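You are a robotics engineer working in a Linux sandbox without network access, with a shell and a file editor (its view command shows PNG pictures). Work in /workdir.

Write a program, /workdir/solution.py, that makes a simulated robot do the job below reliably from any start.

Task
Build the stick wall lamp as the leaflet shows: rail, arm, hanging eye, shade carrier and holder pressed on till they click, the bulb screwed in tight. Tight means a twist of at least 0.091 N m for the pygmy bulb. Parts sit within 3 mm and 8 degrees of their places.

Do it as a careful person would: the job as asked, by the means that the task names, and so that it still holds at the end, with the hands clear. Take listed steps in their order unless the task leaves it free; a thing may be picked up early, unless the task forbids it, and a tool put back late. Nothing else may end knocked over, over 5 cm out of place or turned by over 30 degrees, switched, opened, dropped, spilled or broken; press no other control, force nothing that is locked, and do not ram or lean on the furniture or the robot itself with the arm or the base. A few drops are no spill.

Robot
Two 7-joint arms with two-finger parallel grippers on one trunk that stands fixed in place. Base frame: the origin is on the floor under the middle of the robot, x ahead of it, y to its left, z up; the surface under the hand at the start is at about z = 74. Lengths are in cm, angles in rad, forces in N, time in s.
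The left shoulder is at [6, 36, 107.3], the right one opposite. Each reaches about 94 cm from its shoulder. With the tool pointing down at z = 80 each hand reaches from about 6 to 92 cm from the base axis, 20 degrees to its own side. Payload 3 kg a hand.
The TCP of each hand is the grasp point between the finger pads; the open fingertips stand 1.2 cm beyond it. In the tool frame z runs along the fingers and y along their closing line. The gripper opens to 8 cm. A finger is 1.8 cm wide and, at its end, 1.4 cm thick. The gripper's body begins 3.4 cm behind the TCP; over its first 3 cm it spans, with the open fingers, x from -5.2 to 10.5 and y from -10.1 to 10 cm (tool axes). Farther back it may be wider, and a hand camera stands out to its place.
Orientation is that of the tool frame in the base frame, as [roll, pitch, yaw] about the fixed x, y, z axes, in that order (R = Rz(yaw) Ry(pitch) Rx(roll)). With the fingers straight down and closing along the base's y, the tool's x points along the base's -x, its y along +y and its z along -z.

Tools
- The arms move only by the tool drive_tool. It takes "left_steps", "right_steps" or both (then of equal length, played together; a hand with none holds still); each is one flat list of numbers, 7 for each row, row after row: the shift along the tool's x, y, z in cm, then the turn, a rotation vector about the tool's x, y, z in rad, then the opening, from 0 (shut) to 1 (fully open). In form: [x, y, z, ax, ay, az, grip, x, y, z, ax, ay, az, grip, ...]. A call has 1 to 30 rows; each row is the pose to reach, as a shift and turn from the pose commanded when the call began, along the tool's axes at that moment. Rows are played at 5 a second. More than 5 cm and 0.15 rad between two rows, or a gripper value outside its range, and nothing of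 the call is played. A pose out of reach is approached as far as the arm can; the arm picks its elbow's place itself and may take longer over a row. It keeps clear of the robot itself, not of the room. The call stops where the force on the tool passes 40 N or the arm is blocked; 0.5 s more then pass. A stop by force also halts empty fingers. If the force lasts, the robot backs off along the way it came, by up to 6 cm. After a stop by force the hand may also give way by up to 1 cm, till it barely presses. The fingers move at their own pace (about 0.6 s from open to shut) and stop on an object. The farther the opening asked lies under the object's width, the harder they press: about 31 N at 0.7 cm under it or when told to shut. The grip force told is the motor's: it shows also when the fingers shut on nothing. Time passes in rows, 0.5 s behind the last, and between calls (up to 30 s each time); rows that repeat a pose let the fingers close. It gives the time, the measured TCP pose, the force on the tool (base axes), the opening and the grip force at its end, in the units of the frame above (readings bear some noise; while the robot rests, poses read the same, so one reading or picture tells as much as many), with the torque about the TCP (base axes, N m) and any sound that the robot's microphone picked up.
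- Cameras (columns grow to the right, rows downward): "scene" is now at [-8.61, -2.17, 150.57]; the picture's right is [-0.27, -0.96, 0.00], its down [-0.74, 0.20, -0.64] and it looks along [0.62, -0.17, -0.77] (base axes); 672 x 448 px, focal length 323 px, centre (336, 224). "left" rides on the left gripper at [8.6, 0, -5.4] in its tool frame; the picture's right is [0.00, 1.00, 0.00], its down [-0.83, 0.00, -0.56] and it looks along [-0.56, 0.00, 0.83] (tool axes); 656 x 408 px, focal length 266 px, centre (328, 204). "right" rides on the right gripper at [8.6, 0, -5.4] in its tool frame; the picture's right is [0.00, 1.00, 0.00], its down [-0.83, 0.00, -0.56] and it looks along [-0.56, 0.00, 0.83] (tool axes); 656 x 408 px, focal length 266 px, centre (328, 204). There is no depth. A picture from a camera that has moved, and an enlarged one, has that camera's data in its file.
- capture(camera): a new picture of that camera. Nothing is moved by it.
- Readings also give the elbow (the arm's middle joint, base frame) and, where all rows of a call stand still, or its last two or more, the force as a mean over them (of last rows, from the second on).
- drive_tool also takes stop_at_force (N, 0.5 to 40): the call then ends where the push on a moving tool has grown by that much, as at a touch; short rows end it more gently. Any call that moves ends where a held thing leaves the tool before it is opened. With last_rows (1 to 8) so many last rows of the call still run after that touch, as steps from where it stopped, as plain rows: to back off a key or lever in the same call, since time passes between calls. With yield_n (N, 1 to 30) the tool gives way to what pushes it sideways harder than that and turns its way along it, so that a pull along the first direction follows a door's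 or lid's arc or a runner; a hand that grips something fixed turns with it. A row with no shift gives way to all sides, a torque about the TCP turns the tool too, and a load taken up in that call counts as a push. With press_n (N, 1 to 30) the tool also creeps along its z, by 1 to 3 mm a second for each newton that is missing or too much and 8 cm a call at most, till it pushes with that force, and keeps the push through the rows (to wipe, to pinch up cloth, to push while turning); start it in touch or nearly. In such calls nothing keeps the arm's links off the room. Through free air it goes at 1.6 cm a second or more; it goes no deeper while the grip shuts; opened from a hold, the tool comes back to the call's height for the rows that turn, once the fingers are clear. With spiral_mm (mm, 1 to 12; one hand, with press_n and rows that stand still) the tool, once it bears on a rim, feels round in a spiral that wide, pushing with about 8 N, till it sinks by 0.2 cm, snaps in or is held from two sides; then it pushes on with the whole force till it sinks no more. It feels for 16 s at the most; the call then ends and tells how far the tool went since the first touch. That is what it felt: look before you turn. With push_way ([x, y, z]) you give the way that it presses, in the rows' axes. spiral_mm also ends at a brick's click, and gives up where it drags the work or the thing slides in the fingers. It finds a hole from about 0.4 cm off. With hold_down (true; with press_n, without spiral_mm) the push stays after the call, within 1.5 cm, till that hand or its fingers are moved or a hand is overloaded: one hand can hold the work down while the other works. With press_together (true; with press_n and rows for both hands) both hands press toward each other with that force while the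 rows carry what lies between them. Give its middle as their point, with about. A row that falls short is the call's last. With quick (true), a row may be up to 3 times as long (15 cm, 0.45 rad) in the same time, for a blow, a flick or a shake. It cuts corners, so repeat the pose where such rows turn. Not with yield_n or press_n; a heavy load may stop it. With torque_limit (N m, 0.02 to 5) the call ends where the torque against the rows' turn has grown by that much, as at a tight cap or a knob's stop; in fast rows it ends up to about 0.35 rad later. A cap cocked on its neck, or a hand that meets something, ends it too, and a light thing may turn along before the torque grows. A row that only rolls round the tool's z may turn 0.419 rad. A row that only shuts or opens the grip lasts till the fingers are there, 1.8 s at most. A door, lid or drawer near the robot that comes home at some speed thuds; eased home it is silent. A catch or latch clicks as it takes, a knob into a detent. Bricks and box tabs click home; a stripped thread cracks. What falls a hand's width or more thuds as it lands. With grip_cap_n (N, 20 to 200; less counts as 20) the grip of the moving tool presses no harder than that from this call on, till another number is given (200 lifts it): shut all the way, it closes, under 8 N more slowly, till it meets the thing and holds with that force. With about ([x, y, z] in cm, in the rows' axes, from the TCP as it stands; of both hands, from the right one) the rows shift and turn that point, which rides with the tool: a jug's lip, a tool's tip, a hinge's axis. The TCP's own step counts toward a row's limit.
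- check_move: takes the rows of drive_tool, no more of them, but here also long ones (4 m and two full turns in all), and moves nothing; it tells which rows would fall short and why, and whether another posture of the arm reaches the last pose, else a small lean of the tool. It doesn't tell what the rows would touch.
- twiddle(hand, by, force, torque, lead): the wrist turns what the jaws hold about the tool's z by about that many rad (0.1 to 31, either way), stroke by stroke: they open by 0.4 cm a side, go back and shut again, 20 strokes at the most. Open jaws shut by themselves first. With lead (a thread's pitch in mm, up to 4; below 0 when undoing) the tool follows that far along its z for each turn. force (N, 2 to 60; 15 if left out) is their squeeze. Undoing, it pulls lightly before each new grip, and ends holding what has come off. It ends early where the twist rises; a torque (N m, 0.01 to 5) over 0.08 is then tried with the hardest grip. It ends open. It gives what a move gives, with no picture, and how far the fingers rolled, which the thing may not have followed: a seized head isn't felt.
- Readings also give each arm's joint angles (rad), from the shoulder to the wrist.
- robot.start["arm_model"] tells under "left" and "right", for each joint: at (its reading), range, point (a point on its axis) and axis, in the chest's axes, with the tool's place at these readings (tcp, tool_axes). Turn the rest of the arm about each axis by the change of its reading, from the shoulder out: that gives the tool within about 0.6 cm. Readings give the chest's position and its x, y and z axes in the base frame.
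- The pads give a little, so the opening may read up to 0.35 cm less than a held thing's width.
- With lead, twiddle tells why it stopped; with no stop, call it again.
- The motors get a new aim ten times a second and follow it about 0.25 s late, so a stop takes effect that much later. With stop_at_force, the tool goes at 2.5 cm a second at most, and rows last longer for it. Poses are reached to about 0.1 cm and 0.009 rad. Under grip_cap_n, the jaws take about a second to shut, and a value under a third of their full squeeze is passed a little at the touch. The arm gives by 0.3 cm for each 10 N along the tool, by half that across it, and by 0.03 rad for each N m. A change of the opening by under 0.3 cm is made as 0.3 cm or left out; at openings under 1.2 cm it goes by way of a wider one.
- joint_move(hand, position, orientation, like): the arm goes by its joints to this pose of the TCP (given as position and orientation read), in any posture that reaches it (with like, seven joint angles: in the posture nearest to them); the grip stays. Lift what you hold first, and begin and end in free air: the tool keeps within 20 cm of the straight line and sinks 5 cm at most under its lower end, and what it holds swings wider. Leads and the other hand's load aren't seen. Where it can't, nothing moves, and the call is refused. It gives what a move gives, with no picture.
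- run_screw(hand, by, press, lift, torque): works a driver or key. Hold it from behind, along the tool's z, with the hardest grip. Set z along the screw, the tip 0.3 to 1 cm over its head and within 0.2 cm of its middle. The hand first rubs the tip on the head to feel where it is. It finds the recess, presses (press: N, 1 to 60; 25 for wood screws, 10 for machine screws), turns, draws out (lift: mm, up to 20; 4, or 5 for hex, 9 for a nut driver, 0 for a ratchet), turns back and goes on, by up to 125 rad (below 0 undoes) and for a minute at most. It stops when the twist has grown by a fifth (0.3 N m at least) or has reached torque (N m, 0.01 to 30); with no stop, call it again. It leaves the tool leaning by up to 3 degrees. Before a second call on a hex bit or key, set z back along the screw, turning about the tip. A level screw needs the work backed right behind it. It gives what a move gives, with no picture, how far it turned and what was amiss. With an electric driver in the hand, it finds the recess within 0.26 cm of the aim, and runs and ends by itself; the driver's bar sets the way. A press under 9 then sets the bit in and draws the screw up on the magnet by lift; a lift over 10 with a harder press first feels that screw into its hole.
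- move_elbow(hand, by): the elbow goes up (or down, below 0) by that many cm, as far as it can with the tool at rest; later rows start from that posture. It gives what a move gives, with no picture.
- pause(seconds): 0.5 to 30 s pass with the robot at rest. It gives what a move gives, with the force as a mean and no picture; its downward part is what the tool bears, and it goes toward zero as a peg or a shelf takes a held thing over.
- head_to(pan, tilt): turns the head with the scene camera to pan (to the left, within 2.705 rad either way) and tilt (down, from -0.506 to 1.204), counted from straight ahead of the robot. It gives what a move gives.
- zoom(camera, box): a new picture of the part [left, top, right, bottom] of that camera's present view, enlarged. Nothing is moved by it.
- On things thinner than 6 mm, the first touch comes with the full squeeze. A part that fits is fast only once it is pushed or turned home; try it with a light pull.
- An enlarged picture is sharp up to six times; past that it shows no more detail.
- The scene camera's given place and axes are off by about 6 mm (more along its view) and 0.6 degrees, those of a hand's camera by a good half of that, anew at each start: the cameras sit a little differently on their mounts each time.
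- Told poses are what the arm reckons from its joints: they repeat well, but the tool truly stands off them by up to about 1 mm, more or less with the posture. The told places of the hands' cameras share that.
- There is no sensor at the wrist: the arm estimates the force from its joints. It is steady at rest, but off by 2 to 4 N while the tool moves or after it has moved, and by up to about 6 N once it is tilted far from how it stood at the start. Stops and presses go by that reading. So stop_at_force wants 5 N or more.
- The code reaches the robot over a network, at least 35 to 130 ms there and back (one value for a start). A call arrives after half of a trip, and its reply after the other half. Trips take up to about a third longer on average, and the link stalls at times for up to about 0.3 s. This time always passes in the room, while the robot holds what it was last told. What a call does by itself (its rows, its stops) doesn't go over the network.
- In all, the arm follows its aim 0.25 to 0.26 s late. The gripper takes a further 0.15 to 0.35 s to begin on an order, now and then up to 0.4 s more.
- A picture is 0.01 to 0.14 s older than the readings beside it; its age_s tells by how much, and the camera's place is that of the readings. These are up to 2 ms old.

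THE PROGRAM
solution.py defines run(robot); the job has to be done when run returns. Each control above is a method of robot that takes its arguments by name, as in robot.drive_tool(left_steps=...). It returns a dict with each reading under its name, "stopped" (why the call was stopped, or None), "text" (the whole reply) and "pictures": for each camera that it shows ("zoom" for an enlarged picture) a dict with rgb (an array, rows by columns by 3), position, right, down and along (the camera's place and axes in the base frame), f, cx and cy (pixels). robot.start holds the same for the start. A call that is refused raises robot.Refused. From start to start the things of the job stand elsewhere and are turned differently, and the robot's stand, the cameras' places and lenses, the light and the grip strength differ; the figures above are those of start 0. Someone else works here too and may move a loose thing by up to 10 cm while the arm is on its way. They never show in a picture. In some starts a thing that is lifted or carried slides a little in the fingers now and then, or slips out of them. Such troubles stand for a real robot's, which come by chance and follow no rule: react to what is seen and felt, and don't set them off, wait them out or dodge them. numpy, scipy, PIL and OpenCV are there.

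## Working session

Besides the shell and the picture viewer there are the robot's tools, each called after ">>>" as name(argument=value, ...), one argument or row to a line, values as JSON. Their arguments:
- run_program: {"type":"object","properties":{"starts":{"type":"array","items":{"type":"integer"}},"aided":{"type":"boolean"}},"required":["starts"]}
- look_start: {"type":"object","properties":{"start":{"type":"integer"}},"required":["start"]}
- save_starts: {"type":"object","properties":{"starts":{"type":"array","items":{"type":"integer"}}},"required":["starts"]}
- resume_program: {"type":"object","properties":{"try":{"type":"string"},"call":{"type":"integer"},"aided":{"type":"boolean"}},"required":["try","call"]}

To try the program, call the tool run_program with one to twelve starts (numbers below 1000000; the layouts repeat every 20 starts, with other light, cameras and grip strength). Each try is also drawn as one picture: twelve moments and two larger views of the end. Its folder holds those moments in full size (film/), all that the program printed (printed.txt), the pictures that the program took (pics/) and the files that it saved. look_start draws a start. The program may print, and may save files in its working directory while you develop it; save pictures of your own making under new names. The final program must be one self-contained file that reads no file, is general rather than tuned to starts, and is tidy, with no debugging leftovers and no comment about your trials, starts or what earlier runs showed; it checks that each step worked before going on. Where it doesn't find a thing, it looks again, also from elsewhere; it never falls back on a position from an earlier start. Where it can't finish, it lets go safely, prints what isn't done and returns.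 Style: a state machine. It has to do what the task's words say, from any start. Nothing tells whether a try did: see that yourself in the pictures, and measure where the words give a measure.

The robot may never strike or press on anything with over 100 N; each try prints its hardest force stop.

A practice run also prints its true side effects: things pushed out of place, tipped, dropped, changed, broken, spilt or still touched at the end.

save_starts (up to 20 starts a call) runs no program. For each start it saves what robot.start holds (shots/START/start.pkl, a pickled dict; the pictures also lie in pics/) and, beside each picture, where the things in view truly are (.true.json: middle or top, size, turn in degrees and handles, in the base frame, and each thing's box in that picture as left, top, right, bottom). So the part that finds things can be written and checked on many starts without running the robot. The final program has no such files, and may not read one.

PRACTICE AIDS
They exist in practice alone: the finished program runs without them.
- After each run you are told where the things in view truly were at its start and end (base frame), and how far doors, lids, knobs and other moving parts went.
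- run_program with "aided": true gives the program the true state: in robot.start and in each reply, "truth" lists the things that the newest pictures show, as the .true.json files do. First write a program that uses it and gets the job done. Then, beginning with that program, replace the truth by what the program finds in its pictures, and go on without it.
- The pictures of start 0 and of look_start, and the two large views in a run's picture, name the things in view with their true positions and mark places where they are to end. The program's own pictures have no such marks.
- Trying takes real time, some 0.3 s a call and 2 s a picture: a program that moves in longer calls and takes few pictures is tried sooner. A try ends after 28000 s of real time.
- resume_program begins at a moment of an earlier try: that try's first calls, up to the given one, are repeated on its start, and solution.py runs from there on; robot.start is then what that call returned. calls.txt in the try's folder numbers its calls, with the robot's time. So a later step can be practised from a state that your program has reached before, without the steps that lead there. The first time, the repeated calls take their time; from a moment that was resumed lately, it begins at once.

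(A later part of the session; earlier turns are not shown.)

```bash
cd /workdir; cat src/e_hand.py
```

```text
# ---------------------------------------------------------------------------- the hands

DOWN = pose(turn=(0, PI, 0))
OPEN = 8.0


class Trouble(Exception):
    """Something did not go as planned."""


SETBACKS = (Trouble, ArithmeticError, LookupError, TypeError, ValueError, cv2.error)     # or the pictures made no sense


def tool_pose(point, yaw, pitch=0.0):
    """Fingers down, the camera looking along the yaw; pitch swings the camera's sight downward."""
    return flat(*point, yaw) @ pose(turn=(0, pitch, 0)) @ DOWN


class Link:
    """The robot's controls, with the newest readings and the number of joints heard to click that still hold."""

    def __init__(self, robot):
        self.robot, self.readings, self.clicks = robot, dict(robot.start), 0

    def __call__(self, control, **arguments):
        try:
            reply = getattr(self.robot, control)(**arguments)
        except self.robot.Refused as refusal:
            raise Trouble(f"{control} was refused: {refusal}") from refusal
        if "left_position" in reply:
            self.readings = reply
        heard = str(reply.get("heard"))
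        self.clicks += heard.count("snap") - heard.count("pop")
        return reply

    def settle(self):
        self("pause", seconds=0.6)


class Arm:
    """An arm's joints, to tell which poses (in the base frame) it holds with ease."""

    def __init__(self, start, side):
        model = start["arm_model"][side]
        chest = axes_at(start["chest position"], *unit(np.array(start["chest axes"])[1:]))
        self.rest = np.array(model["at"])
        self.axes, self.points = unit(np.array(model["axis"]) @ chest[:3, :3].T), apply(chest, model["point"])
        self.tool = chest @ axes_at(model["tcp"], *unit(np.array(model["tool_axes"])[1:]))
        self.low, self.high = np.array(model["range"]).T + [[0.04], [-0.04]]
        self.low[3] = 0.5       # the arm never stretches quite straight
        self.easy = np.r_[self.rest[:6], (self.low[6] + self.high[6]) / 2]

    def forward(self, angles):
        """For rows of joint angles: the tool's poses, and the joints' axes and places."""
        m, step = np.tile(np.eye(4), (2, len(angles), 1, 1))
        axes, points = [], []
        for axis, point, turn in zip(self.axes, self.points, (angles - self.rest).T):
            axes.append(m[:, :3, :3] @ axis)
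            points.append(m[:, :3, :3] @ point + m[:, :3, 3])
            step[:, :3, :3] = Rotation.from_rotvec(np.outer(turn, axis)).as_matrix()
            step[:, :3, 3] = point - step[:, :3, :3] @ point
            m = m @ step
        return m @ self.tool, np.stack(axes, 1), np.stack(points, 1)

    def solve(self, goals):
        """Joint angles for the goals, and their strain: about 1 at ease, infinite out of reach."""
        angles = np.tile(self.easy, (len(goals), 1))
        for weight in np.r_[np.full(30, 0.1), np.zeros(8)]:
            tools, axes, points = self.forward(angles)
            turn = Rotation.from_matrix(goals[:, :3, :3] @ tools[:, :3, :3].transpose(0, 2, 1)).as_rotvec()
            miss = np.c_[(goals - tools)[:, :3, 3] / 30, turn][..., None]
            rates = np.concatenate([np.cross(axes, tools[:, None, :3, 3] - points) / 30, axes], 2)
            tight = np.exp((self.low - angles) / 0.25) - np.exp((angles - self.high) / 0.25)
            pull = weight * (0.5 * (self.easy - angles) + 3 * tight)[..., None]
            back = rates.transpose(0, 2, 1)
            step = (pull + rates @ np.linalg.solve(back @ rates + 0.003 * np.eye(6), miss - back @ pull))[..., 0]
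            step /= np.maximum(1, np.abs(step).max(1, keepdims=True) / 0.3)
            angles = (angles + step).clip(self.low, self.high)
        strain = 4 * np.abs(tight).sum(1) + 0.15 * ((angles - self.easy) ** 2).sum(1)
        return angles, np.where(np.abs(miss).max((1, 2)) < 0.01, strain, np.inf)


class Hand:
    def __init__(self, link, side, scene):
        self.link, self.side, self.scene = link, side, scene
        self.arm = Arm(link.readings, side)
        self.sign = 1 if side == "left" else -1
        self.partner = None
        self.board = np.eye(4)       # the board in the base frame, as this arm reckons
        self.offset = np.eye(4)      # the camera's true pose against its told one
        self.aim = self.reading()    # the pose last commanded, in the base frame
        self.opening = self.gap
        self.load = None             # what it holds, as a body in the tool frame
        self.hemmed = False          # whether the other arm was in the way that was checked last
        self.aloof = False           # whether it parks farther out, having been in the other arm's way
        picture = link.readings["pictures"][side]
        self.mount = inverse(self.aim) @ camera_pose(picture)
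        self.lens = {key: picture[key] for key in ("rgb", "f", "cx", "cy")}

    # ---- readings

    def reading(self):
        m = pose(self.link.readings[self.side + "_position"])
        m[:3, :3] = Rotation.from_euler("xyz", self.link.readings[self.side + "_orientation"]).as_matrix()
        return m

    @property
    def tool(self):
        return inverse(self.board) @ self.reading()

    @property
    def held(self):
        """The pose of what it holds."""
        return self.tool @ self.load.pose

    @property
    def gap(self):
        return self.link.readings[self.side + "_finger_gap"]

    @property
    def angles(self):
        return np.array(self.link.readings[self.side + "_joint angles"])

    @property
    def cramped(self):
        """Whether the wrist is rolled far over or nearly straight."""
        return abs(self.angles[4]) > 1.4 or self.angles[5] < 0.3

    @property
    def push(self):
        """The force with which the tool bears down."""
        return self.link.readings[self.side + "_force"][2]

    @property
    def shape(self):
        return hand_shape(round(self.gap, 1))

    @property
    def parking(self):
        place = inverse(self.board) @ tool_pose((50, 33 * self.sign, 108), -0.6 * self.sign)
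        return flat(-self.sign * self.aloof * max(0, BOARD[0] + 6 - abs(place[0, 3])), 0) @ place

    @property
    def parked(self):
        return apart(self.tool, self.parking)[0] < 2

    def bodies(self):
        """The hand and what it holds."""
        return [Body(self.shape, self.tool), *([Body(self.load.shape, self.held)] if self.load else [])]

    def swing(self, tool):
        """The tool's yaw from this hand's middle posture, counted outward."""
        middle = PI / 2 - 0.6 * self.sign
        across = tool[:3, 1]
        return -self.sign * ((np.arctan2(-across[0], across[1]) - middle + PI) % (2 * PI) - PI)

    def solve(self, goals):
        return self.arm.solve(self.board @ np.reshape(goals, (-1, 4, 4)))

    def strain(self, goals):
        return self.solve(goals)[1] if len(goals) else np.zeros(0)

    # ---- plain moves

    def rows(self, steps):
        return [float(x) for step in steps for x in (*step, np.clip(self.opening / OPEN, 0, 1))]

    def play(self, steps, **options):
        """Plays rows, given as vectors from the commanded pose, and keeps track of that pose."""
        reply = self.link("drive_tool", **{self.side + "_steps": self.rows(steps)}, **options)
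        self.aim = self.reading() if reply["stopped"] else self.aim @ from_vector(steps[-1])
        if self.load and ("left the tool" in str(reply["stopped"]) or self.gap < 0.08):
            self.scene.last_seen, self.load = self.held[:3, 3], None
            raise Trouble(f"the {self.scene.kind.name} slipped out of the {self.side} hand")
        return reply

    def move(self, goal, speed=3.0, **options):
        """Goes straight to a pose, gently at both ends, at about `speed` cm a row."""
        while True:
            way = to_vector(inverse(self.aim) @ self.board @ goal)
            count = max(1, int(np.ceil(max(np.linalg.norm(way[:3]) / speed, np.linalg.norm(way[3:]) / 0.09))))
            shares = (1 - np.cos(np.linspace(0, PI, min(count, 29) + 2)[1:])) / 2 * min(1, 29 / count)
            reply = self.play(np.outer(shares, way), **options)
            if reply["stopped"] or count <= 29:
                break
        distance, angle = apart(self.aim, self.reading())
        self.aim = between(self.aim, self.reading(), 1.0 if distance > 0.15 or angle > 0.015 else 0.3)
        return reply

    def go(self, goal, speed=3.0):
        """A move through free air, which has to arrive."""
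        for _ in range(2):
            stopped = self.move(goal, speed)["stopped"]
            distance, angle = apart(self.tool, goal)
            if stopped:
                raise Trouble(f"the {self.side} hand was stopped: {stopped}")
            if distance < 0.3 and angle < 0.03:
                return
        raise Trouble(f"the {self.side} hand fell short by {distance:.1f} cm and {angle:.2f} rad")

    def along(self, shift, shares):
        """The rows for these shares of a shift along the board's axes."""
        return np.outer(shares, np.r_[(inverse(self.aim) @ self.board)[:3, :3] @ shift, 0, 0, 0])

    def feel(self, shift, force, pace=0.25):
        """Shifts the tool till it meets the force.  Tells whether it did."""
        count = int(np.clip(np.ceil(np.linalg.norm(shift) / pace), 1, 30))
        return bool(self.play(self.along(shift, np.arange(1, count + 1) / count), stop_at_force=force)["stopped"])

    def draw(self, shift, force):
        """Builds up a push on what the tool touches, and shifts it under that push."""
        self.play(self.along(shift, np.linspace(-0.25, 1, 30).clip(0)), press_n=force)
        self.aim = self.reading()

    def creep(self, goal):
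        """Goes the last bit of a way by feel.  Tells how far short of the goal it met something twice."""
        for _ in range(2):
            if not self.feel(goal[:3, 3] - self.tool[:3, 3], 8, 0.3):
                return 0.0
        return apart(goal, self.tool)[0]

    def relax(self):
        """Takes back whatever the tool is pushed beyond where it stands."""
        if apart(self.aim, self.reading())[0] > 0.15:
            self.play(np.outer((0.4, 0.8, 1), to_vector(inverse(self.aim) @ self.reading())))

    def set_gap(self, gap, squeeze=200):
        self.opening = min(gap, OPEN)
        self.play(np.zeros((2, 6)), grip_cap_n=squeeze)

    def let_go(self, room=0.4):
        self.load = None
        self.set_gap(self.gap + 2 * room)

    def reaches(self, *goals):
        steps = [to_vector(inverse(self.aim) @ self.board @ goal) for goal in goals]
        reply = self.link("check_move", **{self.side + "_steps": self.rows(steps)})
        short = reply.get(self.side + " hand would fall short")
        self.hemmed = "other arm" in str(short)
        return not short

    # ---- ways round the things on the board

    def room(self, tool, limit):
        """How far the hand and its load would keep from the things about and the other hand, up to a limit."""
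        obstacles, partner = self.scene.obstacles(), self.partner.bodies()
        for shape, at in [(self.shape, tool), *([(self.load.shape, tool @ self.load.pose)] if self.load else [])]:
            limit = min(clearance(shape, at, obstacles, limit), clearance(shape, at, partner, limit + 1) - 1)
        return limit

    def free(self, stops, least=None):
        """Whether it keeps the least distance on straight ways between the stops, or else comes hardly any nearer."""
        least = min(self.room(stops[0], 0.5) - 0.1, 0.4) if least is None else least
        for a, b in zip(stops, stops[1:]):
            length, done = np.dot(apart(a, b), (1, 18)) + 1e-6, 0.0
            while done < 1:
                done = min(1, done + max(0.5, self.room(between(a, b, done), max(least, 0) + 3) - least) / length)
                if self.room(between(a, b, done), max(least, 0) + 0.1) <= least:
                    return False
        return True

    def exits(self):
        """Poses nearby to which the way is free, beginning with its own."""
        tool, out = self.tool, flat(-8 * self.sign, 0)
        nearby = [tool, backed(tool, 7), out @ tool, raised(tool, 7), flat(0, -7) @ tool, out @ backed(tool, 12)]
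        return (stop for stop in nearby if self.free([tool, stop]))

    def routes(self, goal, margin):
        """Stops on ways up, across and down, each as low as the things about allow."""
        halfway = []
        if apart(self.tool, goal)[1] > 1.5:
            middle = (self.angles + self.solve(goal)[0]) / 2
            halfway = [inverse(self.board) @ self.arm.forward(middle)[0][0]]
        entries = [entry for entry in (goal, backed(goal, 7)) if self.free([raised(entry, 12), entry, goal], 0.3)]
        for start, entry in ((start, entry) for start in self.exits() for entry in entries[:1]):
            for height in np.arange(max(start[2, 3], entry[2, 3]), 50, 1.5):
                stops = [raised(end, height - end[2, 3]) for end in (start, *halfway, entry)]
                if halfway:
                    stops[1][:3, 3] = (stops[0] + stops[2])[:3, 3] / 2
                if self.room(stops[0], margin + 0.1) > margin and self.free(stops, margin):
                    if self.free([start, stops[0]]) and self.free([stops[-1], entry], 0.3):
                        yield [start, *stops, entry, goal]
                    break

    def follow(self, stops):
        for stop in stops:
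            if apart(stop, self.tool)[0] > 0.3 or apart(stop, self.tool)[1] > 0.02:
                self.go(stop, 2.0 if apart(stop, stops[-1])[0] < 0.1 else 3.0)

    def travel_to_any(self, goals, margin=2.0, insist=False):
        """Goes to the first of the goals that can be reached, and tells which that is; else None.

        If it insists, the other hand has to make way."""
        goals = list(goals)
        roll, bend = self.angles[4:6]
        for goal in goals if abs(roll) < PI / 2 or bend > 0.1 else ():
            if len(goals) == 1 or self.strain([goal])[0] < np.inf:
                for stops in itertools.islice(self.routes(goal, margin), 3 if len(goals) == 1 else 1):
                    if self.reaches(*stops):
                        self.follow(stops)
                        return goal
        if goals and insist and not self.partner.parked:
            self.partner.park(insist=False)
        elif goals and self.cramped:
            self.unwind()
        elif goals and self.hemmed and self.partner.parked and not self.partner.aloof:
            self.partner.aloof = True
            self.partner.park(insist=False)
        else:
            return None
        return self.travel_to_any(goals, margin)

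    def travel(self, goal, margin=2.0):
        if self.travel_to_any([goal], margin, insist=not self.partner.load) is None:
            raise Trouble(f"no free way for the {self.side} hand")

    def park(self, insist=True):
        """Goes high to its own side, in an easy posture."""
        if self.travel_to_any([self.parking], insist=insist) is None or self.cramped:
            self.unwind()

    def unwind(self):
        """Goes to its parking place by its joints, which frees a wrist that has flipped over or is at its end."""
        for stop in self.exits():
            if self.room(stop, 3.1) > 3 and self.reaches(stop):
                self.follow([stop])
                break
        start, end = self.angles, self.solve(self.parking)[0][0]
        least, shares = np.clip(self.room(self.tool, 3) - 0.5, 0.3, 2.5), np.linspace(0, 1, 13)[:, None]
        for spread, detour in zip(np.linspace(0, 0.7, 200), np.random.default_rng(0).normal(size=(200, 7))):
            way = start + shares * (end - start) + np.interp(shares, (0, 0.25, 1), (0, spread, 0)) * detour
            tools = self.arm.forward(way)[0]
            if (way > self.arm.low)[1:].all() and (way < self.arm.high)[1:].all() and self.free(
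                    [self.tool, *(inverse(self.board) @ tools[1:])], least):
                break
        else:
            raise Trouble(f"the {self.side} hand is shut in")
        log('unwind', self.side, start, spread, least)
        for angles, tool in zip(way[3::3], tools[3::3]):
            reply = self.link("joint_move", hand=self.side, position=tool[:3, 3].tolist(), like=angles.tolist(),
                              orientation=Rotation.from_matrix(tool[:3, :3]).as_euler("xyz").tolist())
            self.aim = self.reading()
            if reply["stopped"]:
                break
        if self.cramped:
            raise Trouble(f"the {self.side} wrist did not come free")

    # ---- the camera

    def facing(self, point, distance, yaw, pitch):
        """The tool pose at which the camera has the point in the middle of its picture."""
        tool = tool_pose((0, 0, 0), yaw, pitch)
        tool[:3, 3] = point - apply(tool @ self.mount, (0, 0, distance))
        return tool

    def look_down_on(self, point, turn, pitch):
        """Takes the camera to a place high over a point, about as asked.  Tells whether there was one."""
        tallest = max([apply(b.pose, b.shape.bounds())[:, 2].max() for b in self.scene.bodies()], default=0)
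        distance = 29 + max(0, tallest - 12)
        changes = ((0, 1), (0.2, 1), (0.2, 0.7), (0.4, 1), (0.4, 0.7), (-0.2, 1), (-0.2, 0.7))
        goals = [self.facing(point, distance, PI / 2 + turn * share * self.sign, pitch - less)
                 for less, share in changes]
        if self.travel_to_any(goals) is None:
            return False
        self.link.settle()
        return True

    def view(self, picture):
        fingers = Body(Shape(blanks=palm_boxes()[:2] + finger_boxes(self.gap)), self.tool)
        camera = inverse(self.board) @ camera_pose(picture) @ self.offset
        return View(picture, camera, [fingers, self.partner.bodies()[0]])

    def look(self, points):
        """An enlarged picture that takes in these points."""
        whole = View(self.lens, self.tool @ self.mount @ self.offset)
        pixels = whole.project(np.asarray(points, float))[0].clip(0, whole.size)
        half = whole.size / 2 * np.clip((np.ptp(pixels, axis=0) / whole.size).max(), 1 / 6, 1)
        centre = ((pixels.min(0) + pixels.max(0)) / 2).clip(half, whole.size - half)
        corners = [int(round(x)) for x in (*(centre - half), *(centre + half))]
        return self.view(self.link("zoom", camera=self.side, box=corners)["pictures"]["zoom"])

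    def look_round(self, points):
        """Enlarged pictures of the points from several sides."""
        return [self.look(points) for turn, pitch in ((0.0, 0.0), (0.9, 0.1), (-0.5, 0.6), (-1.5, 0.0))
                if self.look_down_on(points.mean(0), turn, pitch)]

    def scan(self):
        """Wide views of this hand's half of the board, which also calibrate its camera."""
        told, views, misfit = [], [], np.inf
        for x, turn, pitch in ((23, 0.0, 0.0), (23, 0.8, 0.15), (13, -0.5, 0.6), (18, -1.4, 0.1)):
            if self.look_down_on((-x * self.sign, 0, 0), turn, pitch):
                picture = self.link("capture", camera=self.side)["pictures"][self.side]
                view = self.view(picture)
                if register(view, rough=not views):
                    told.append(camera_pose(picture))
                    views.append(view)
                    self.board, self.offset, misfit = calibrate(told, [v.camera for v in views], self.board)
        log('calib', self.side, len(views), to_vector(self.board), to_vector(self.offset), misfit)
        if len(views) < 3 or misfit > 12:
            raise Trouble("the board's grid was not made out")
        return views
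```

```bash
cd /workdir; cat dev/x17.py dev/t49.py dev/fl.py dev/build.py dev/final.py; ls; ls runs 2>/dev/null | tail -20
```

```text
# ---- practice only: lays the eye on its side, and one part on the table beside the board
PATIENCE = 6
_plans0 = plans
_D = {}
def _pick(hands):
    if 'n' not in _D: _D['n'] = int(abs(hands[0].mount[:3, 3].sum() + hands[0].board[:3, 3].sum()) * 1e4)
    return _D['n']
def plans(hands, item):
    if item.kind is EYE and item.stored:
        side = 1 if _pick(hands) % 2 else -1
        print('FORCED eye side', side)
        lying = Item(EYE, aligning(side * Y, Z), False)
        ring = [g for g in other_grasps(lying) if g.width < 0.3 and apply(lying.pose @ g.pose, fingers_shape(0.2).wire)[:, 2].min() > -0.7]
        yield from relay_plans(picks(hands, item, fitting_grasps(item)), [Hold(h, g, np.eye(4), g.cost) for g in ring for h in hands], EYE.shape, True)
    yield from _plans0(hands, item)
_carry0 = Job.carry
def _carry(self):
    kind = (BULB, HOLDER, BULB, CARRIER)[_pick(self.hands) // 2 % 4]
    if self.kind is kind and 'table' not in _D:
        _D['table'] = 1; hand = self.worker
        goal = pose(np.r_[(43, -7) - hand.held[:2, 3], 0]) @ hand.tool
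        hand.travel(goal, 1.0); hand.go(raised(hand.tool, -hand.held[2, 3] - 1.2), 1.0)
        self.scene.last_seen, hand.load = hand.held[:3, 3], None
        hand.set_gap(hand.gap + 1.0); self.link.settle()
        print('FORCED on the table', kind.name, self.scene.last_seen)
        raise Trouble('dropped on purpose')
    return _carry0(self)
Job.carry = _carry
exec(open('/workdir/dev/t47.py').read().split("def one")[0])
def chain(a):
    run,step,seed=a; rng=np.random.default_rng(seed); job=setup(run,step); scene=job.scene; kind=scene.kind
    up=kind.rests[seed%len(kind.rests)]
    while True:
        at=lying(kind,up,rng.uniform(-33,33) if step>4 else rng.uniform(-33,5),rng.uniform(-12,12),rng.uniform(0,6.3))
        if clearance(kind.shape,at,scene.bodies(),0.3)>0.1: break
    out=[]; first=apply(at,kind.shape.middle); yaw=yaw_of(at)
    for _ in range(5):
        item=Item(kind,at,False); scene.items.append(item); p=next(plans(job.hands,item),None); scene.items.remove(item)
        if p is None: out.append('drag'); break
        out.append(('L' if p.detour else '')+('D' if p.seat.hand is p.pick.hand else 'R'))
        if not p.detour: break
        h=p.seat.hand; h.load=Body(kind.shape,inverse(p.seat.grasp.pose)); r=job.link.readings
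        t=h.board@(p.pick.tool if p.meeting is None else p.meeting@p.seat.grasp.pose); keep=dict(r)
        r[h.side+'_position']=t[:3,3]; r[h.side+'_orientation']=Rotation.from_matrix(t[:3,:3]).as_euler('xyz'); r[h.side+'_finger_gap']=p.seat.grasp.width
        H=open_places(h,p.pick.at); h.load=None; r.update(keep)
        if not H: out.append('noroom'); break
        at=H[0].at; out.append('(%.0f %.0f up%s y%.1f)'%(*apply(at,kind.shape.middle)[:2],at[2,:3].round(1),yaw_of(at)))
    return '%-14s %-20s at %s yaw %.1f: %s'%(kind.name,np.array(up,float),first[:2].round(0),yaw,' '.join(out))
if __name__=='__main__':
    steps=[int(s) for s in sys.argv[1].split(',')]; n=int(sys.argv[2])
    with Pool(2) as p:
        for r in p.imap(chain,[(('062_start97','062_start90')[k%2],s,k) for s in steps for k in range(n)]): print(r,flush=True)
exec(open('/workdir/dev/tl.py').read())
_d=open('/workdir/dev/dbg.py').read()
import pickle
exec(_d[_d.index('_KINDS ='):_d.index('_TRUE =')])
def log(*a): print(*a)
def views_of(f):
    return [View(d,d['C'],[Body(Shape(*s),p) for s,p in d['bl']]) for d in pickle.load(open(f,'rb'))]
def meta(run):
    _U.seen={}
    return _U(open(glob.glob(run+'/meta.pkl')[0],'rb')).load()
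def show(*a): pass
def dump(*a): pass
def picture_of(*a): pass
class _L:
    def __init__(s,st): s.readings=st
def state(f,s=None):
    import re
    s=int(re.search(r'start(\d+)',f).group(1)) if s is None else s
    st=pickle.load(open('/workdir/shots/%d/start.pkl'%(s%20),'rb')); l=_L(st)
    H=[Hand(l,x,None) for x in ('left','right')]; H[0].partner,H[1].partner=H[1],H[0]
    _U.seen={}; _U.hands=H
    d=_U(open(f,'rb')).load(); job=Job.__new__(Job); job.__dict__.update(d['job']); job.hands=H; job.link=l
    for h,v in zip(H,d['hands']):
        h.__dict__.update(v); h.scene=job.scene
        st[h.side+'_position']=h.aim[:3,3]; st[h.side+'_orientation']=Rotation.from_matrix(h.aim[:3,:3]).as_euler('xyz'); st[h.side+'_finger_gap']=max(h.opening,job.plan.pick.grasp.width if h.load else 0)
    return job

def replay(f):
    """A job whose link serves the pictures that the run took after this state."""
    import re,json,os
    from PIL import Image
    job=state(f); run=os.path.dirname(f); n=int(re.search(r'st_(\d+)_',f).group(1))
    calls=[l.split() for l in open(run+'/calls.txt') if l[0].isdigit()]
    shots=[int(c[0]) for c in calls if c[-1] in('zoom','capture')]
    files=sorted(glob.glob(run+'/pics/*.png'),key=lambda p:int(os.path.basename(p).split('_')[0]))
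    files=[p for p in files if not os.path.basename(p).startswith('000')]
    if len(files)!=len(shots): raise KeyError((len(files),len(shots)))
    todo=[p for c,p in zip(shots,files) if c>n]
    def pic(p): return dict(json.load(open(p[:-3]+'json')),rgb=np.array(Image.open(p).convert('RGB')))
    def look_at(points):
        P=[pic(todo.pop(0)) for _ in range(2)]; H=(job.worker,job.worker.partner)
        for h,p in zip(H,P):
            t=camera_pose(p)@inverse(h.mount); st=job.link.readings
            st[h.side+'_position']=t[:3,3]; st[h.side+'_orientation']=Rotation.from_matrix(t[:3,:3]).as_euler('xyz')
        return tuple(h.view(p) for h,p in zip(H,P))
    job.look_at=look_at
    return job

def pic_of(run,n):
    import json
    from PIL import Image
    p=glob.glob('/workdir/runs/%s/pics/%03d_*.png'%(run,n))[0]
    return dict(json.load(open(p[:-3]+'json')),rgb=np.array(Image.open(p).convert('RGB')))
def serve(job,run,*ns):
    """look_at gives these pictures of another run."""
    def look_at(points):
        P=[pic_of(run,n) for n in ns]; H=(job.worker,job.worker.partner)
        for h,p in zip(H,P):
            t=camera_pose(p)@inverse(h.mount); st=job.link.readings
            st[h.side+'_position']=t[:3,3]; st[h.side+'_orientation']=Rotation.from_matrix(t[:3,:3]).as_euler('xyz')
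        return tuple(h.view(p) for h,p in zip(H,P))
    job.look_at=look_at; look_at(None)

def survey_of(run):
    """A job that has done its survey on the pictures of a run."""
    import re,os
    s=int(re.search(r'start(\d+)',run).group(1))
    st=pickle.load(open('/workdir/shots/%d/start.pkl'%(s%20),'rb'))
    names=sorted(os.path.basename(p) for p in glob.glob('/workdir/runs/%s/pics/*.png'%run))
    Q={c:[int(n[:3]) for n in names if c in n and n[:3]!='000' and n[3]=='_'] for c in ('scene','left','right')}
    class R:
        start=st
        class Refused(Exception): pass
        def capture(self,camera): return {'pictures':{camera:pic_of(run,Q[camera].pop(0))}}
    job=Job(R())
    for h in job.hands:
        def look(*a,h=h):
            t=camera_pose(pic_of(run,Q[h.side][0]))@inverse(h.mount); r=job.link.readings
            r[h.side+'_position']=t[:3,3]; r[h.side+'_orientation']=Rotation.from_matrix(t[:3,:3]).as_euler('xyz'); return True
        def park(h=h):
            t=h.board@h.parking; r=job.link.readings
            r[h.side+'_position']=t[:3,3]; r[h.side+'_orientation']=Rotation.from_matrix(t[:3,:3]).as_euler('xyz')
        h.look_down_on=look; h.park=park
    job.survey(); return job
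import os,sys,glob,base64,zlib
src='\n\n\n'.join(open(f).read().strip('\n') for f in sorted(glob.glob('/workdir/src/[a-z]_*.py')))
dbg=open('/workdir/dev/dbg.py').read()
for a in sys.argv[1:]:
    if a.endswith('.pkl'): dbg=dbg.replace('RESUME = None','RESUME = %r'%base64.b64encode(zlib.compress(open(a,'rb').read()))).replace('START = None','START = %r'%base64.b64encode(open(os.path.dirname(a)+'/start_info.pkl','rb').read()))
    elif a.endswith('.py'): dbg+=open(a).read()
open('/workdir/solution.py','w').write(src+dbg)
import glob,re
src='\n\n\n'.join(open(f).read().strip('\n') for f in sorted(glob.glob('/workdir/src/[a-z]_*.py')))+'\n'
src=''.join(l for l in src.splitlines(True) if not re.match(r'\s*(log|show|dump|picture_of)\(',l))
compile(src,'solution.py','exec')
open('/workdir/solution.py','w').write(src)
print(len(src.splitlines()),'lines; longest',max(map(len,src.splitlines())))
dev
pics
runs
shots
solution.py
src
src_v1
src_v2
src_v3
src_v4
src_v5
src_v6
src_v7
start0
v
067_start306
067_start307
067_start308
067_start309
068_start310
068_start311
068_start312
068_start313
068_start314
068_start315
068_start316
068_start317
068_start318
068_start319
069_start21
069_start22
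069_start26
069_start28
069_start30
069_start32
```

```bash
cd /workdir; for s in 21 32; do echo ==== $s; grep -n -E "Setback|plan|FORCED|=====|Not done|built" runs/069_start$s/printed.txt | cut -c1-230 | sed -n 1,70p; ls runs/069_start$s | grep st_ | tr '\n' ' '; done
```

```text
==== 21
22:===== rail 53.0
23:plan left c1.3 lean 0.15 sw 0.97 w 0.95 at [0.  0.  1.6] -> left c0.5 lean 0.15 sw 0.97 w 0.95 at [0.  0.  1.6] 
36:===== brace 124.2
37:plan left c0.4 lean 0.15 sw 0.97 w 0.35 at [1.6 0.  6. ] -> left c0.4 lean 0.15 sw 0.97 w 0.35 at [1.6 0.  6. ] 
45:===== brace 159.5
46:plan left c0.2 lean 0.00 sw 0.97 w 0.35 at [1.6 0.  6. ] -> left c0.2 lean 0.00 sw 0.97 w 0.35 at [1.6 0.  6. ] 
54:===== arm 194.0
55:plan left c0.2 lean 0.00 sw 0.97 w 1.82 at [0.  0.  9.8] -> left c0.1 lean 0.00 sw 0.97 w 1.82 at [0.  0.  9.8] 
66:===== hanging eye 236.4
67:FORCED eye side 1
68:plan left c0.4 lean 0.00 sw 0.94 w 1.12 at [-0.2  0.   1.6] -> right c4.3 lean 1.57 sw -2.17 w 0.17 at [-2.9  0.9  0.1] [15.8 -7.8 14.2  0.8 -0.1 -1.2]
82:===== hanging eye 369.4
86:===== hanging eye 442.1
87:plan right c3.7 lean 0.60 sw 1.78 w 0.17 at [-2.9  0.6  0.1] -> left c0.0 lean 0.00 sw -2.17 w 1.12 at [-0.2  0.   1.6] [-4.1 -8.2 14.4  0.5 -0.5 -1.9]
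101:===== hanging eye 565.2
105:===== hanging eye 642.2
106:plan left c0.7 lean 0.01 sw -0.59 w 1.12 at [-0.2  0.   1.6] -> left c0.7 lean 0.01 sw -0.59 w 1.12 at [-0.2  0.   1.6] 
117:===== hanging eye 723.1
121:===== hanging eye 799.5
122:plan left c0.7 lean 0.01 sw -0.59 w 1.12 at [-0.2  0.   1.6] -> left c0.7 lean 0.01 sw -0.59 w 1.12 at [-0.2  0.   1.6] 
133:===== hanging eye 881.1
137:===== hanging eye 957.0
138:plan left c0.7 lean 0.01 sw -0.61 w 1.12 at [-0.2  0.   1.6] -> left c0.7 lean 0.01 sw -0.61 w 1.12 at [-0.2  0.   1.6] 
149:===== hanging eye 1039.1
153:===== hanging eye 1115.9
154:plan left c0.7 lean 0.00 sw -0.59 w 1.12 at [-0.2  0.   1.6] -> left c0.7 lean 0.00 sw -0.59 w 1.12 at [-0.2  0.   1.6] 
165:===== hanging eye 1196.1
169:===== hanging eye 1270.8
170:plan left c0.7 lean 0.01 sw -0.63 w 1.12 at [-0.2  0.   1.6] -> left c0.7 lean 0.01 sw -0.63 w 1.12 at [-0.2  0.   1.6] 
174:Not done: hanging eye, shade carrier, holder, bulb, shade
st_000_0_survey.pkl st_045_0_approach.pkl st_055_0_pick.pkl st_059_0_carry.pkl st_063_0_align.pkl st_067_0_insert.pkl st_068_0_press.pkl st_073_0_release.pkl st_078_1_approach.pkl st_088_1_pick.pkl st_092_1_carry.pkl st_097_1_align.pkl st_101_1_insert.pkl st_102_1_release.pkl st_104_2_review.pkl st_110_2_approach.pkl st_119_2_pick.pkl st_123_2_carry.pkl st_128_2_align.pkl st_132_2_insert.pkl st_133_2_release.pkl st_135_3_review.pkl st_141_3_approach.pkl st_151_3_pick.pkl st_155_3_carry.pkl st_160_3_align.pkl st_164_3_insert.pkl st_165_3_press.pkl st_168_3_release.pkl st_173_4_approach.pkl st_184_4_pick.pkl st_188_4_hand_over.pkl st_213_4_set_down.pkl st_221_4_recover.pkl st_222_4_search.pkl st_268_4_approach.pkl st_268_4_hunt.pkl st_307_4_approach.pkl st_315_4_pick.pkl st_321_4_hand_over.pkl st_345_4_set_down.pkl st_352_4_recover.pkl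 st_353_4_search.pkl st_396_4_approach.pkl st_396_4_hunt.pkl st_439_4_approach.pkl st_447_4_pick.pkl st_451_4_set_down.pkl st_457_4_recover.pkl st_458_4_search.pkl st_501_4_approach.pkl st_501_4_hunt.pkl st_543_4_approach.pkl st_551_4_pick.pkl st_555_4_set_down.pkl st_561_4_recover.pkl st_562_4_search.pkl st_605_4_approach.pkl st_605_4_hunt.pkl st_647_4_approach.pkl st_656_4_pick.pkl st_660_4_set_down.pkl st_666_4_recover.pkl st_667_4_search.pkl st_710_4_approach.pkl st_710_4_hunt.pkl st_754_4_approach.pkl st_762_4_pick.pkl st_766_4_set_down.pkl st_772_4_recover.pkl st_773_4_search.pkl st_815_4_approach.pkl st_815_4_hunt.pkl st_859_4_approach.pkl st_868_4_pick.pkl st_872_4_set_down.pkl st_878_4_give_up.pkl ==== 32
22:===== rail 53.6
23:plan left c1.2 lean 0.15 sw 0.97 w 0.95 at [0.  0.  1.6] -> left c0.4 lean 0.15 sw 0.97 w 0.95 at [0.  0.  1.6] 
36:===== brace 125.4
37:plan left c0.4 lean 0.15 sw 0.97 w 0.35 at [1.6 0.  6. ] -> left c0.4 lean 0.15 sw 0.97 w 0.35 at [1.6 0.  6. ] 
45:===== brace 160.8
46:plan left c0.1 lean 0.00 sw 0.97 w 0.35 at [1.6 0.  6. ] -> left c0.1 lean 0.00 sw 0.97 w 0.35 at [1.6 0.  6. ] 
54:===== arm 194.1
55:plan left c0.1 lean 0.00 sw 0.97 w 1.82 at [0.  0.  9.8] -> left c0.1 lean 0.00 sw 0.97 w 1.82 at [0.  0.  9.8] 
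66:===== hanging eye 235.9
67:FORCED eye side -1
68:plan left c0.3 lean 0.00 sw 0.96 w 1.12 at [-0.2  0.   1.6] -> right c4.3 lean 1.57 sw -2.17 w 0.17 at [-2.9 -0.9  0.1] [-16.4  -6.7  13.9  -1.7  -0.1   1.8]
82:===== hanging eye 370.7
86:===== hanging eye 445.4
87:plan left c5.8 lean 0.30 sw 2.52 w 1.80 at [-2.5  0.  -0. ] -> right c2.8 lean 0.30 sw -2.17 w 1.12 at [-0.2  0.   1.7] [14.7 -7.3 13.8 -0.4  1.4  0.1]
91:Setback: no free way for the left hand
97:Setback: no free way for the left hand
100:Setback: no free way for the left hand
110:===== hanging eye 651.0
114:===== hanging eye 722.7
115:plan left c2.5 lean 0.30 sw 0.97 w 1.80 at [-2.5  0.  -0. ] -> right c2.8 lean 0.30 sw -2.17 w 1.12 at [-0.2  0.   1.7] [14.7 -7.3 13.8 -0.4  1.4  0.1]
119:Setback: no free way for the left hand
124:Setback: no free way for the left hand
125:Not done: hanging eye, shade carrier, holder, bulb, shade
st_000_0_survey.pkl st_045_0_approach.pkl st_055_0_pick.pkl st_059_0_carry.pkl st_063_0_align.pkl st_067_0_insert.pkl st_068_0_press.pkl st_073_0_release.pkl st_078_1_approach.pkl st_088_1_pick.pkl st_092_1_carry.pkl st_097_1_align.pkl st_101_1_insert.pkl st_102_1_release.pkl st_104_2_review.pkl st_110_2_approach.pkl st_119_2_pick.pkl st_123_2_carry.pkl st_128_2_align.pkl st_132_2_insert.pkl st_133_2_release.pkl st_135_3_review.pkl st_141_3_approach.pkl st_151_3_pick.pkl st_155_3_carry.pkl st_160_3_align.pkl st_164_3_insert.pkl st_165_3_press.pkl st_168_3_release.pkl st_173_4_approach.pkl st_184_4_pick.pkl st_188_4_hand_over.pkl st_213_4_set_down.pkl st_222_4_recover.pkl st_223_4_search.pkl st_269_4_approach.pkl st_269_4_hunt.pkl st_312_4_approach.pkl st_321_4_pick.pkl st_325_4_hand_over.pkl st_327_4_recover.pkl st_330_4_search.pkl st_354_4_hand_over.pkl st_358_4_recover.pkl st_359_4_search.pkl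 st_380_4_hand_over.pkl st_384_4_recover.pkl st_385_4_search.pkl st_406_4_set_down.pkl st_415_4_recover.pkl st_416_4_search.pkl st_460_4_approach.pkl st_460_4_hunt.pkl st_503_4_approach.pkl st_511_4_pick.pkl st_515_4_hand_over.pkl st_517_4_recover.pkl st_518_4_search.pkl st_541_4_hand_over.pkl st_545_4_give_up.pkl st_545_4_set_down.pkl 
```

```bash
cd /workdir; awk '$1>=312 && $1<=332' runs/069_start32/calls.txt | cut -c1-260; echo; awk '$1>=439 && $1<=457' runs/069_start21/calls.txt | cut -c1-260; sed -n 85,104p runs/069_start32/printed.txt | cut -c1-400; sed -n 101,118p runs/069_start21/printed.txt | cut -c1-300; sed -n 1,200p dev/dbg.py
```

```text
312 445.4 s zoom
313 453.4 s check_move
314 454.8 s drive_tool
315 455.0 s check_move
316 457.7 s drive_tool
317 460.5 s drive_tool
318 462.7 s drive_tool
319 462.7 s check_move
320 463.9 s pause
321 464.0 s zoom
322 465.2 s drive_tool
323 467.5 s drive_tool
324 468.9 s drive_tool
325 470.5 s drive_tool
326 471.8 s drive_tool
327 471.9 s check_move
328 473.2 s pause
329 475.0 s drive_tool
330 476.9 s drive_tool
331 477.0 s capture
332 477.2 s check_move

439 642.3 s zoom
440 647.3 s check_move
441 648.4 s drive_tool
442 648.6 s check_move
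443 652.7 s drive_tool
444 655.1 s drive_tool
445 655.2 s check_move
446 656.3 s pause
447 656.4 s zoom
448 657.6 s drive_tool
449 659.9 s drive_tool
450 661.3 s drive_tool
451 662.9 s drive_tool
452 663.0 s check_move
453 664.9 s check_move
454 665.9 s drive_tool
455 668.8 s drive_tool
456 670.2 s drive_tool
457 672.0 s drive_tool
  closer [-8.089 -8.395  0.562  1.165  1.197 -1.221] 0.67/131
===== hanging eye 445.4
plan left c5.8 lean 0.30 sw 2.52 w 1.80 at [-2.5  0.  -0. ] -> right c2.8 lean 0.30 sw -2.17 w 1.12 at [-0.2  0.   1.7] [14.7 -7.3 13.8 -0.4  1.4  0.1]
sight [ 0.     0.007  0.097  0.032  0.    -0.001] 0.76/14
at [-0.017 -0.016  0.016 -0.001 -0.003 -0.003] False 1.6804797030905436
gap 1.75 for 1.8
Setback: no free way for the left hand
   CHANGE call 333 hanging eye [42.6, -2.6, 106.7] -95.0 90 was [42.5, -2.6, 87.2] -95.0 90
   CHANGE call 334 hanging eye [46.6, 15.1, 106.6] 63.0 114 was [42.6, -2.6, 106.7] -95.0 90
   CHANGE call 335 hanging eye [50.2, 32.9, 106.6] 138.0 107 was [46.6, 15.1, 106.6] 63.0 114
calib right 4 [ 51.084 -11.172  75.978  -0.      0.002  -1.625] [ 0.363  0.004 -0.032  0.005  0.003 -0.001] 0.908256284960661
search: lamp [ 0.033  2.021 -0.006  0.003  0.004  0.001] 0.50
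Setback: no free way for the left hand
calib right 4 [ 51.085 -11.151  75.982  -0.      0.002  -1.625] [ 0.386  0.002 -0.023  0.005  0.003 -0.001] 0.9650786663632557
search: lamp [ 0.032  2.014 -0.009  0.003  0.004  0.001] 0.50
Setback: no free way for the left hand
calib right 4 [ 51.07  -11.158  75.988  -0.      0.002  -1.625] [ 0.383  0.001 -0.038  0.005  0.003 -0.001] 0.9580029597373955
search: lamp [ 0.031  2.013 -0.011  0.004  0.004  0.001] 0.49
calib left 4 [ 51.111 -11.161  75.925  -0.      0.002  -1.624] [-0.17  -0.234  0.217  0.001  0.006  0.008] 1.3215305222639722
calib right 4 [ 51.076 -11.153  75.975  -0.001   0.002  -1.625] [ 0.387 -0.004 -0.025  0.005  0.003 -0.002] 0.9669610214879268
===== hanging eye 565.2
hunt hanging eye [-3.994 -9.039  0.64 ] [[-4.0, -10.0, 0.0], [27.2, 13.6, 0.0], [-6.8, 4.8, 0.6], [2.4, 3.2, 0.6], [-1.6, 3.2, 0.6]]
  spot [ -4. -10.   0.] 4 (array([ -3.991, -10.166,   0.062,   0.013,   0.008,  -1.577]), '0.57/80')
  closer [ -3.993 -10.181   0.079   0.012   0.004  -1.578] 0.55/165
===== hanging eye 642.2
plan left c0.7 lean 0.01 sw -0.59 w 1.12 at [-0.2  0.   1.6] -> left c0.7 lean 0.01 sw -0.59 w 1.12 at [-0.2  0.   1.6] 
sight [-0.045  0.043  0.004 -0.     0.     0.   ] 0.74/15
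at [-0.008  0.055  0.053  0.003  0.001 -0.003] False 0.3393140761254948
gap 1.09 for 1.12
calib left 4 [49.985 -6.618 75.794  0.001  0.003 -1.593] [-0.312  0.165  0.2   -0.002 -0.006  0.009] 1.9279688576296805
calib right 4 [49.987 -6.636 76.009  0.     0.001 -1.593] [-0.224 -0.311 -0.367 -0.006  0.005  0.01 ] 1.5862730415274502
search: lamp [-0.009  1.999  0.014  0.001 -0.002 -0.001] 0.47
   bulb 0.63/127 [ 0.001  0.006  0.004  0.     0.    -0.127]
   shade carrier 0.69/375 [ 0.001  0.004  0.004  0.     0.    -0.001]
   holder 0.62/240 [ 0.006 -0.004  0.009  0.     0.    -0.002]
   shade 0.48/820 [ 0.     0.011  0.002  0.     0.    -0.008]
===== hanging eye 723.1
hunt hanging eye [-4.008 -8.971  0.697] [[-4.0, -10.0, 0.0], [27.2, 13.6, 0.0], [-6.8, 4.8, 0.6], [2.8, 3.2, 0.6], [-4.0, -6.0, 0.0]]


# ======================= development hooks
import pickle, base64, zlib, time, sys, traceback
np.set_printoptions(precision=3, suppress=True, linewidth=200)
_N = [0]; _CALLS = [0]
def dump(n, views): pickle.dump([dict(rgb=v.rgb.astype(np.uint8), f=v.f, cx=v.centre[0], cy=v.centre[1], C=v.camera, bl=[(b.shape.source, b.pose) for b in v.blockers]) for v in views], open('d%03d_%s.pkl' % (_CALLS[0], n), 'wb'))
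def log(*a): print(*a)
def picture_of(n, a): cv2.imwrite('p%03d_%s.png' % (_CALLS[0], n), cv2.resize((a.T[::-1].clip(0, 1) ** .5 * 255).astype(np.uint8), None, fx=3, fy=3))
def describe(p):
    d = lambda h: h and '%s c%.1f lean %.2f sw %.2f w %.2f at %s' % (h.hand.side, h.cost, np.arccos(min(1, -h.tool[2, 2])), h.hand.swing(h.tool), h.grasp.width, h.grasp.pose[:3, 3].round(1))
    return '%s -> %s %s' % (d(p.pick), d(p.seat), '' if p.meeting is None else to_vector(p.meeting).round(1))
def _overlay(view, bodies):
    im = np.ascontiguousarray(view.rgb.astype(np.uint8))
    for b in bodies:
        P, px, n, sc, L = visible_edges(view, b, [o for o in bodies if o is not b])
        if not len(P): continue
        off, cl = nearest_edges(view, px, n, max(1.5, 0.06 * np.median(sc)))
        for p, o, c, s in zip(px, off, cl, sc):
            col = (0, 0, 255) if c > .3 and abs(o / s) < .03 else (255, 0, 0) if c > .3 else (255, 0, 255)
            cv2.circle(im, tuple(int(x) for x in (p - .5) * 16), 14, col, -1, cv2.LINE_AA, 4)
    return im[::-1, ::-1]
def show(name, views, bodies):
    _N[0] += 1
    cv2.imwrite('o%02d_%s.jpg' % (_N[0], name.replace(' ', '_')), np.hstack([_overlay(v, bodies) for v in views])[..., ::-1], [1, 92])
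_KINDS = {k.name: k for k in [PLATE] + [s[0] for s in STEPS]}
class _P(pickle.Pickler):
    def persistent_id(self, o):
        if isinstance(o, Kind): return ('k', o.name)
        if isinstance(o, Shape):
            for k in _KINDS.values():
                if o is k.shape: return ('s', k.name)
            return ('n', o.source)
        if isinstance(o, Hand): return ('h', o.side)
        if isinstance(o, (Body, Item, Scene, Plan, Hold, Grasp)):
            return ('o', type(o).__name__, id(o), dict(o.__dict__))
class _U(pickle.Unpickler):
    seen = {}
    def persistent_load(self, p):
        if p[0] == 'k': return _KINDS[p[1]]
        if p[0] == 's': return _KINDS[p[1]].shape
        if p[0] == 'n': return Shape(*p[1])
        if p[0] == 'h': return self.hands[p[1] == 'right']
        if p[2] not in self.seen:
            cls = globals()[p[1]]; o = cls.__new__(cls)
            o.__dict__.update(p[3]); self.seen[p[2]] = o
        return self.seen[p[2]]
_TRUE = {}; _BUSY = [""]
_call0 = Link.__call__
def _call(self, control, **a):
    _CALLS[0] += 1
    r = _call0(self, control, **a)
    for t in r.get('truth', []):
        old = _TRUE.setdefault(t['name'], [])
        d = lambda o: np.abs(np.r_[np.subtract(o['centre'], t['centre']) / 0.45, ((o['yaw'] - t['yaw'] + 180) % 360 - 180) / 4.5, (o['tilt'] - t['tilt']) / 4.5]).max()
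        if not any(d(o) < 1 for o in old):
            if len(old) >= 1 + ('brace' in t['name']) and t['name'].split()[-1] not in _BUSY[0]:
                print('   CHANGE call', _CALLS[0], t['name'], t['centre'], t['yaw'], t['tilt'], 'was', old[-1]['centre'], old[-1]['yaw'], old[-1]['tilt'])
            old.append(t)
    if r.get('heard'): print('   heard', r['heard'], _CALLS[0], control)
    if r.get('stopped') and 'changed by as much' not in r['stopped']: print('   stopped', r['stopped'][:250])
    if control == 'check_move' and 'short' in r['text']: print('   check', r['text'][28:260])
    return r
Link.__call__ = _call
_go0 = Hand.go
def _go(self, goal, *a, **k):
    try: return _go0(self, goal, *a, **k)
    except Trouble as t:
        if 'short' in str(t):
            print('   short', to_vector(goal), self.link.readings[self.side + '_joint angles']); self.reaches(goal)
        raise
Hand.go = _go
_SKIP = ('link', 'lens', 'partner', 'scene', 'arm')
def _wrap(name):
    f = getattr(Job, name)
    def g(self):
        d = dict(state=name, job={k: v for k, v in self.__dict__.items() if k not in ('link', 'hands', 'views', 'survey')}, calls=_CALLS[0], clicks=self.link.clicks, hands=[{k: v for k, v in h.__dict__.items() if k not in _SKIP} for h in self.hands])
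        with open('st_%03d_%d_%s.pkl' % (_CALLS[0], len(self.scene.placed), name), 'wb') as fh: _P(fh).dump(d)
        _BUSY[0] = self.kind.name if self.scene.undone and name not in ('survey', 'approach', 'search', 'hunt') else ''
        _STATE[0] = name
        try: return f(self)
        except SETBACKS[1:]: traceback.print_exc(file=sys.stdout, limit=-3); raise
    g.__name__ = name
    setattr(Job, name, g)
_STATE = ['']
_src = [n for n in Job.__dict__ if callable(Job.__dict__[n])]
for _n in _src[_src.index('survey'):]:
    if Job.__dict__[_n].__code__.co_argcount == 1: _wrap(_n)
def tru(link, *names):
    out = {}
    for cam in ('scene', 'left', 'right'):
        r = _call0(link, 'capture', camera=cam); _CALLS[0] += 1
        for t in r.get('truth', []): out[t['name'] + str(round(t['centre'][0]) if 'brace' in t['name'] else '')] = t
    print('  TRUE', '; '.join('%s %s y%s t%s z%s' % (n.split()[-1], t['centre'][:2], t['yaw'], t['tilt'], t['foot_top_z'][0]) for n, t in out.items() if not names or any(x in n for x in names)))
RESUME = None
START = None
def run(robot):
    import io
    t0 = time.time()
    if RESUME:
        pics = {s: dict(rgb=np.zeros((408, 656, 3), np.uint8), f=266.2, cx=328, cy=204, position=[0, 0, 0], right=[1, 0, 0], down=[0, 1, 0], along=[0, 0, 1]) for s in ('left', 'right')}
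        st = dict(robot.start if 'left_position' in robot.start else robot.pause(seconds=0.5)); st['pictures'] = pics
        old = pickle.loads(base64.b64decode(START))
        st.update({k: old[k] for k in ('arm_model', 'chest position', 'chest axes')})
        for s in pics: pics[s].update(old['lens'][s])
        class R:
            start = st
            def __getattr__(s, n): return getattr(robot, n)
        job = Job(R()); _U.hands = job.hands
        d = _U(io.BytesIO(zlib.decompress(base64.b64decode(RESUME)))).load()
        job.__dict__.update(d['job']); _CALLS[0] = d['calls'] + ('left_position' not in robot.start); job.link.clicks = d['clicks']
        for h, v in zip(job.hands, d['hands']): h.__dict__.update(v); h.scene = job.scene; h.aim = h.reading() if apart(h.aim, h.reading())[0] > 0.2 else h.aim
        first = getattr(job, d['state']); real = job.survey
        def once():
            job.survey = real
            return first()
        job.survey = once
    else:
        job = Job(robot)
        old = {k: robot.start[k] for k in ('arm_model', 'chest position', 'chest axes')}
        old['lens'] = {h.side: {k: h.lens[k] for k in ('f', 'cx', 'cy')} for h in job.hands}
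    pickle.dump(old, open('start_info.pkl', 'wb'))
    try: job.run()
    except Exception: traceback.print_exc(file=sys.stdout, limit=-3)
    print("-" * 1400)
    print('real time %.0f cpu %.0f' % (time.time() - t0, time.process_time()))
```

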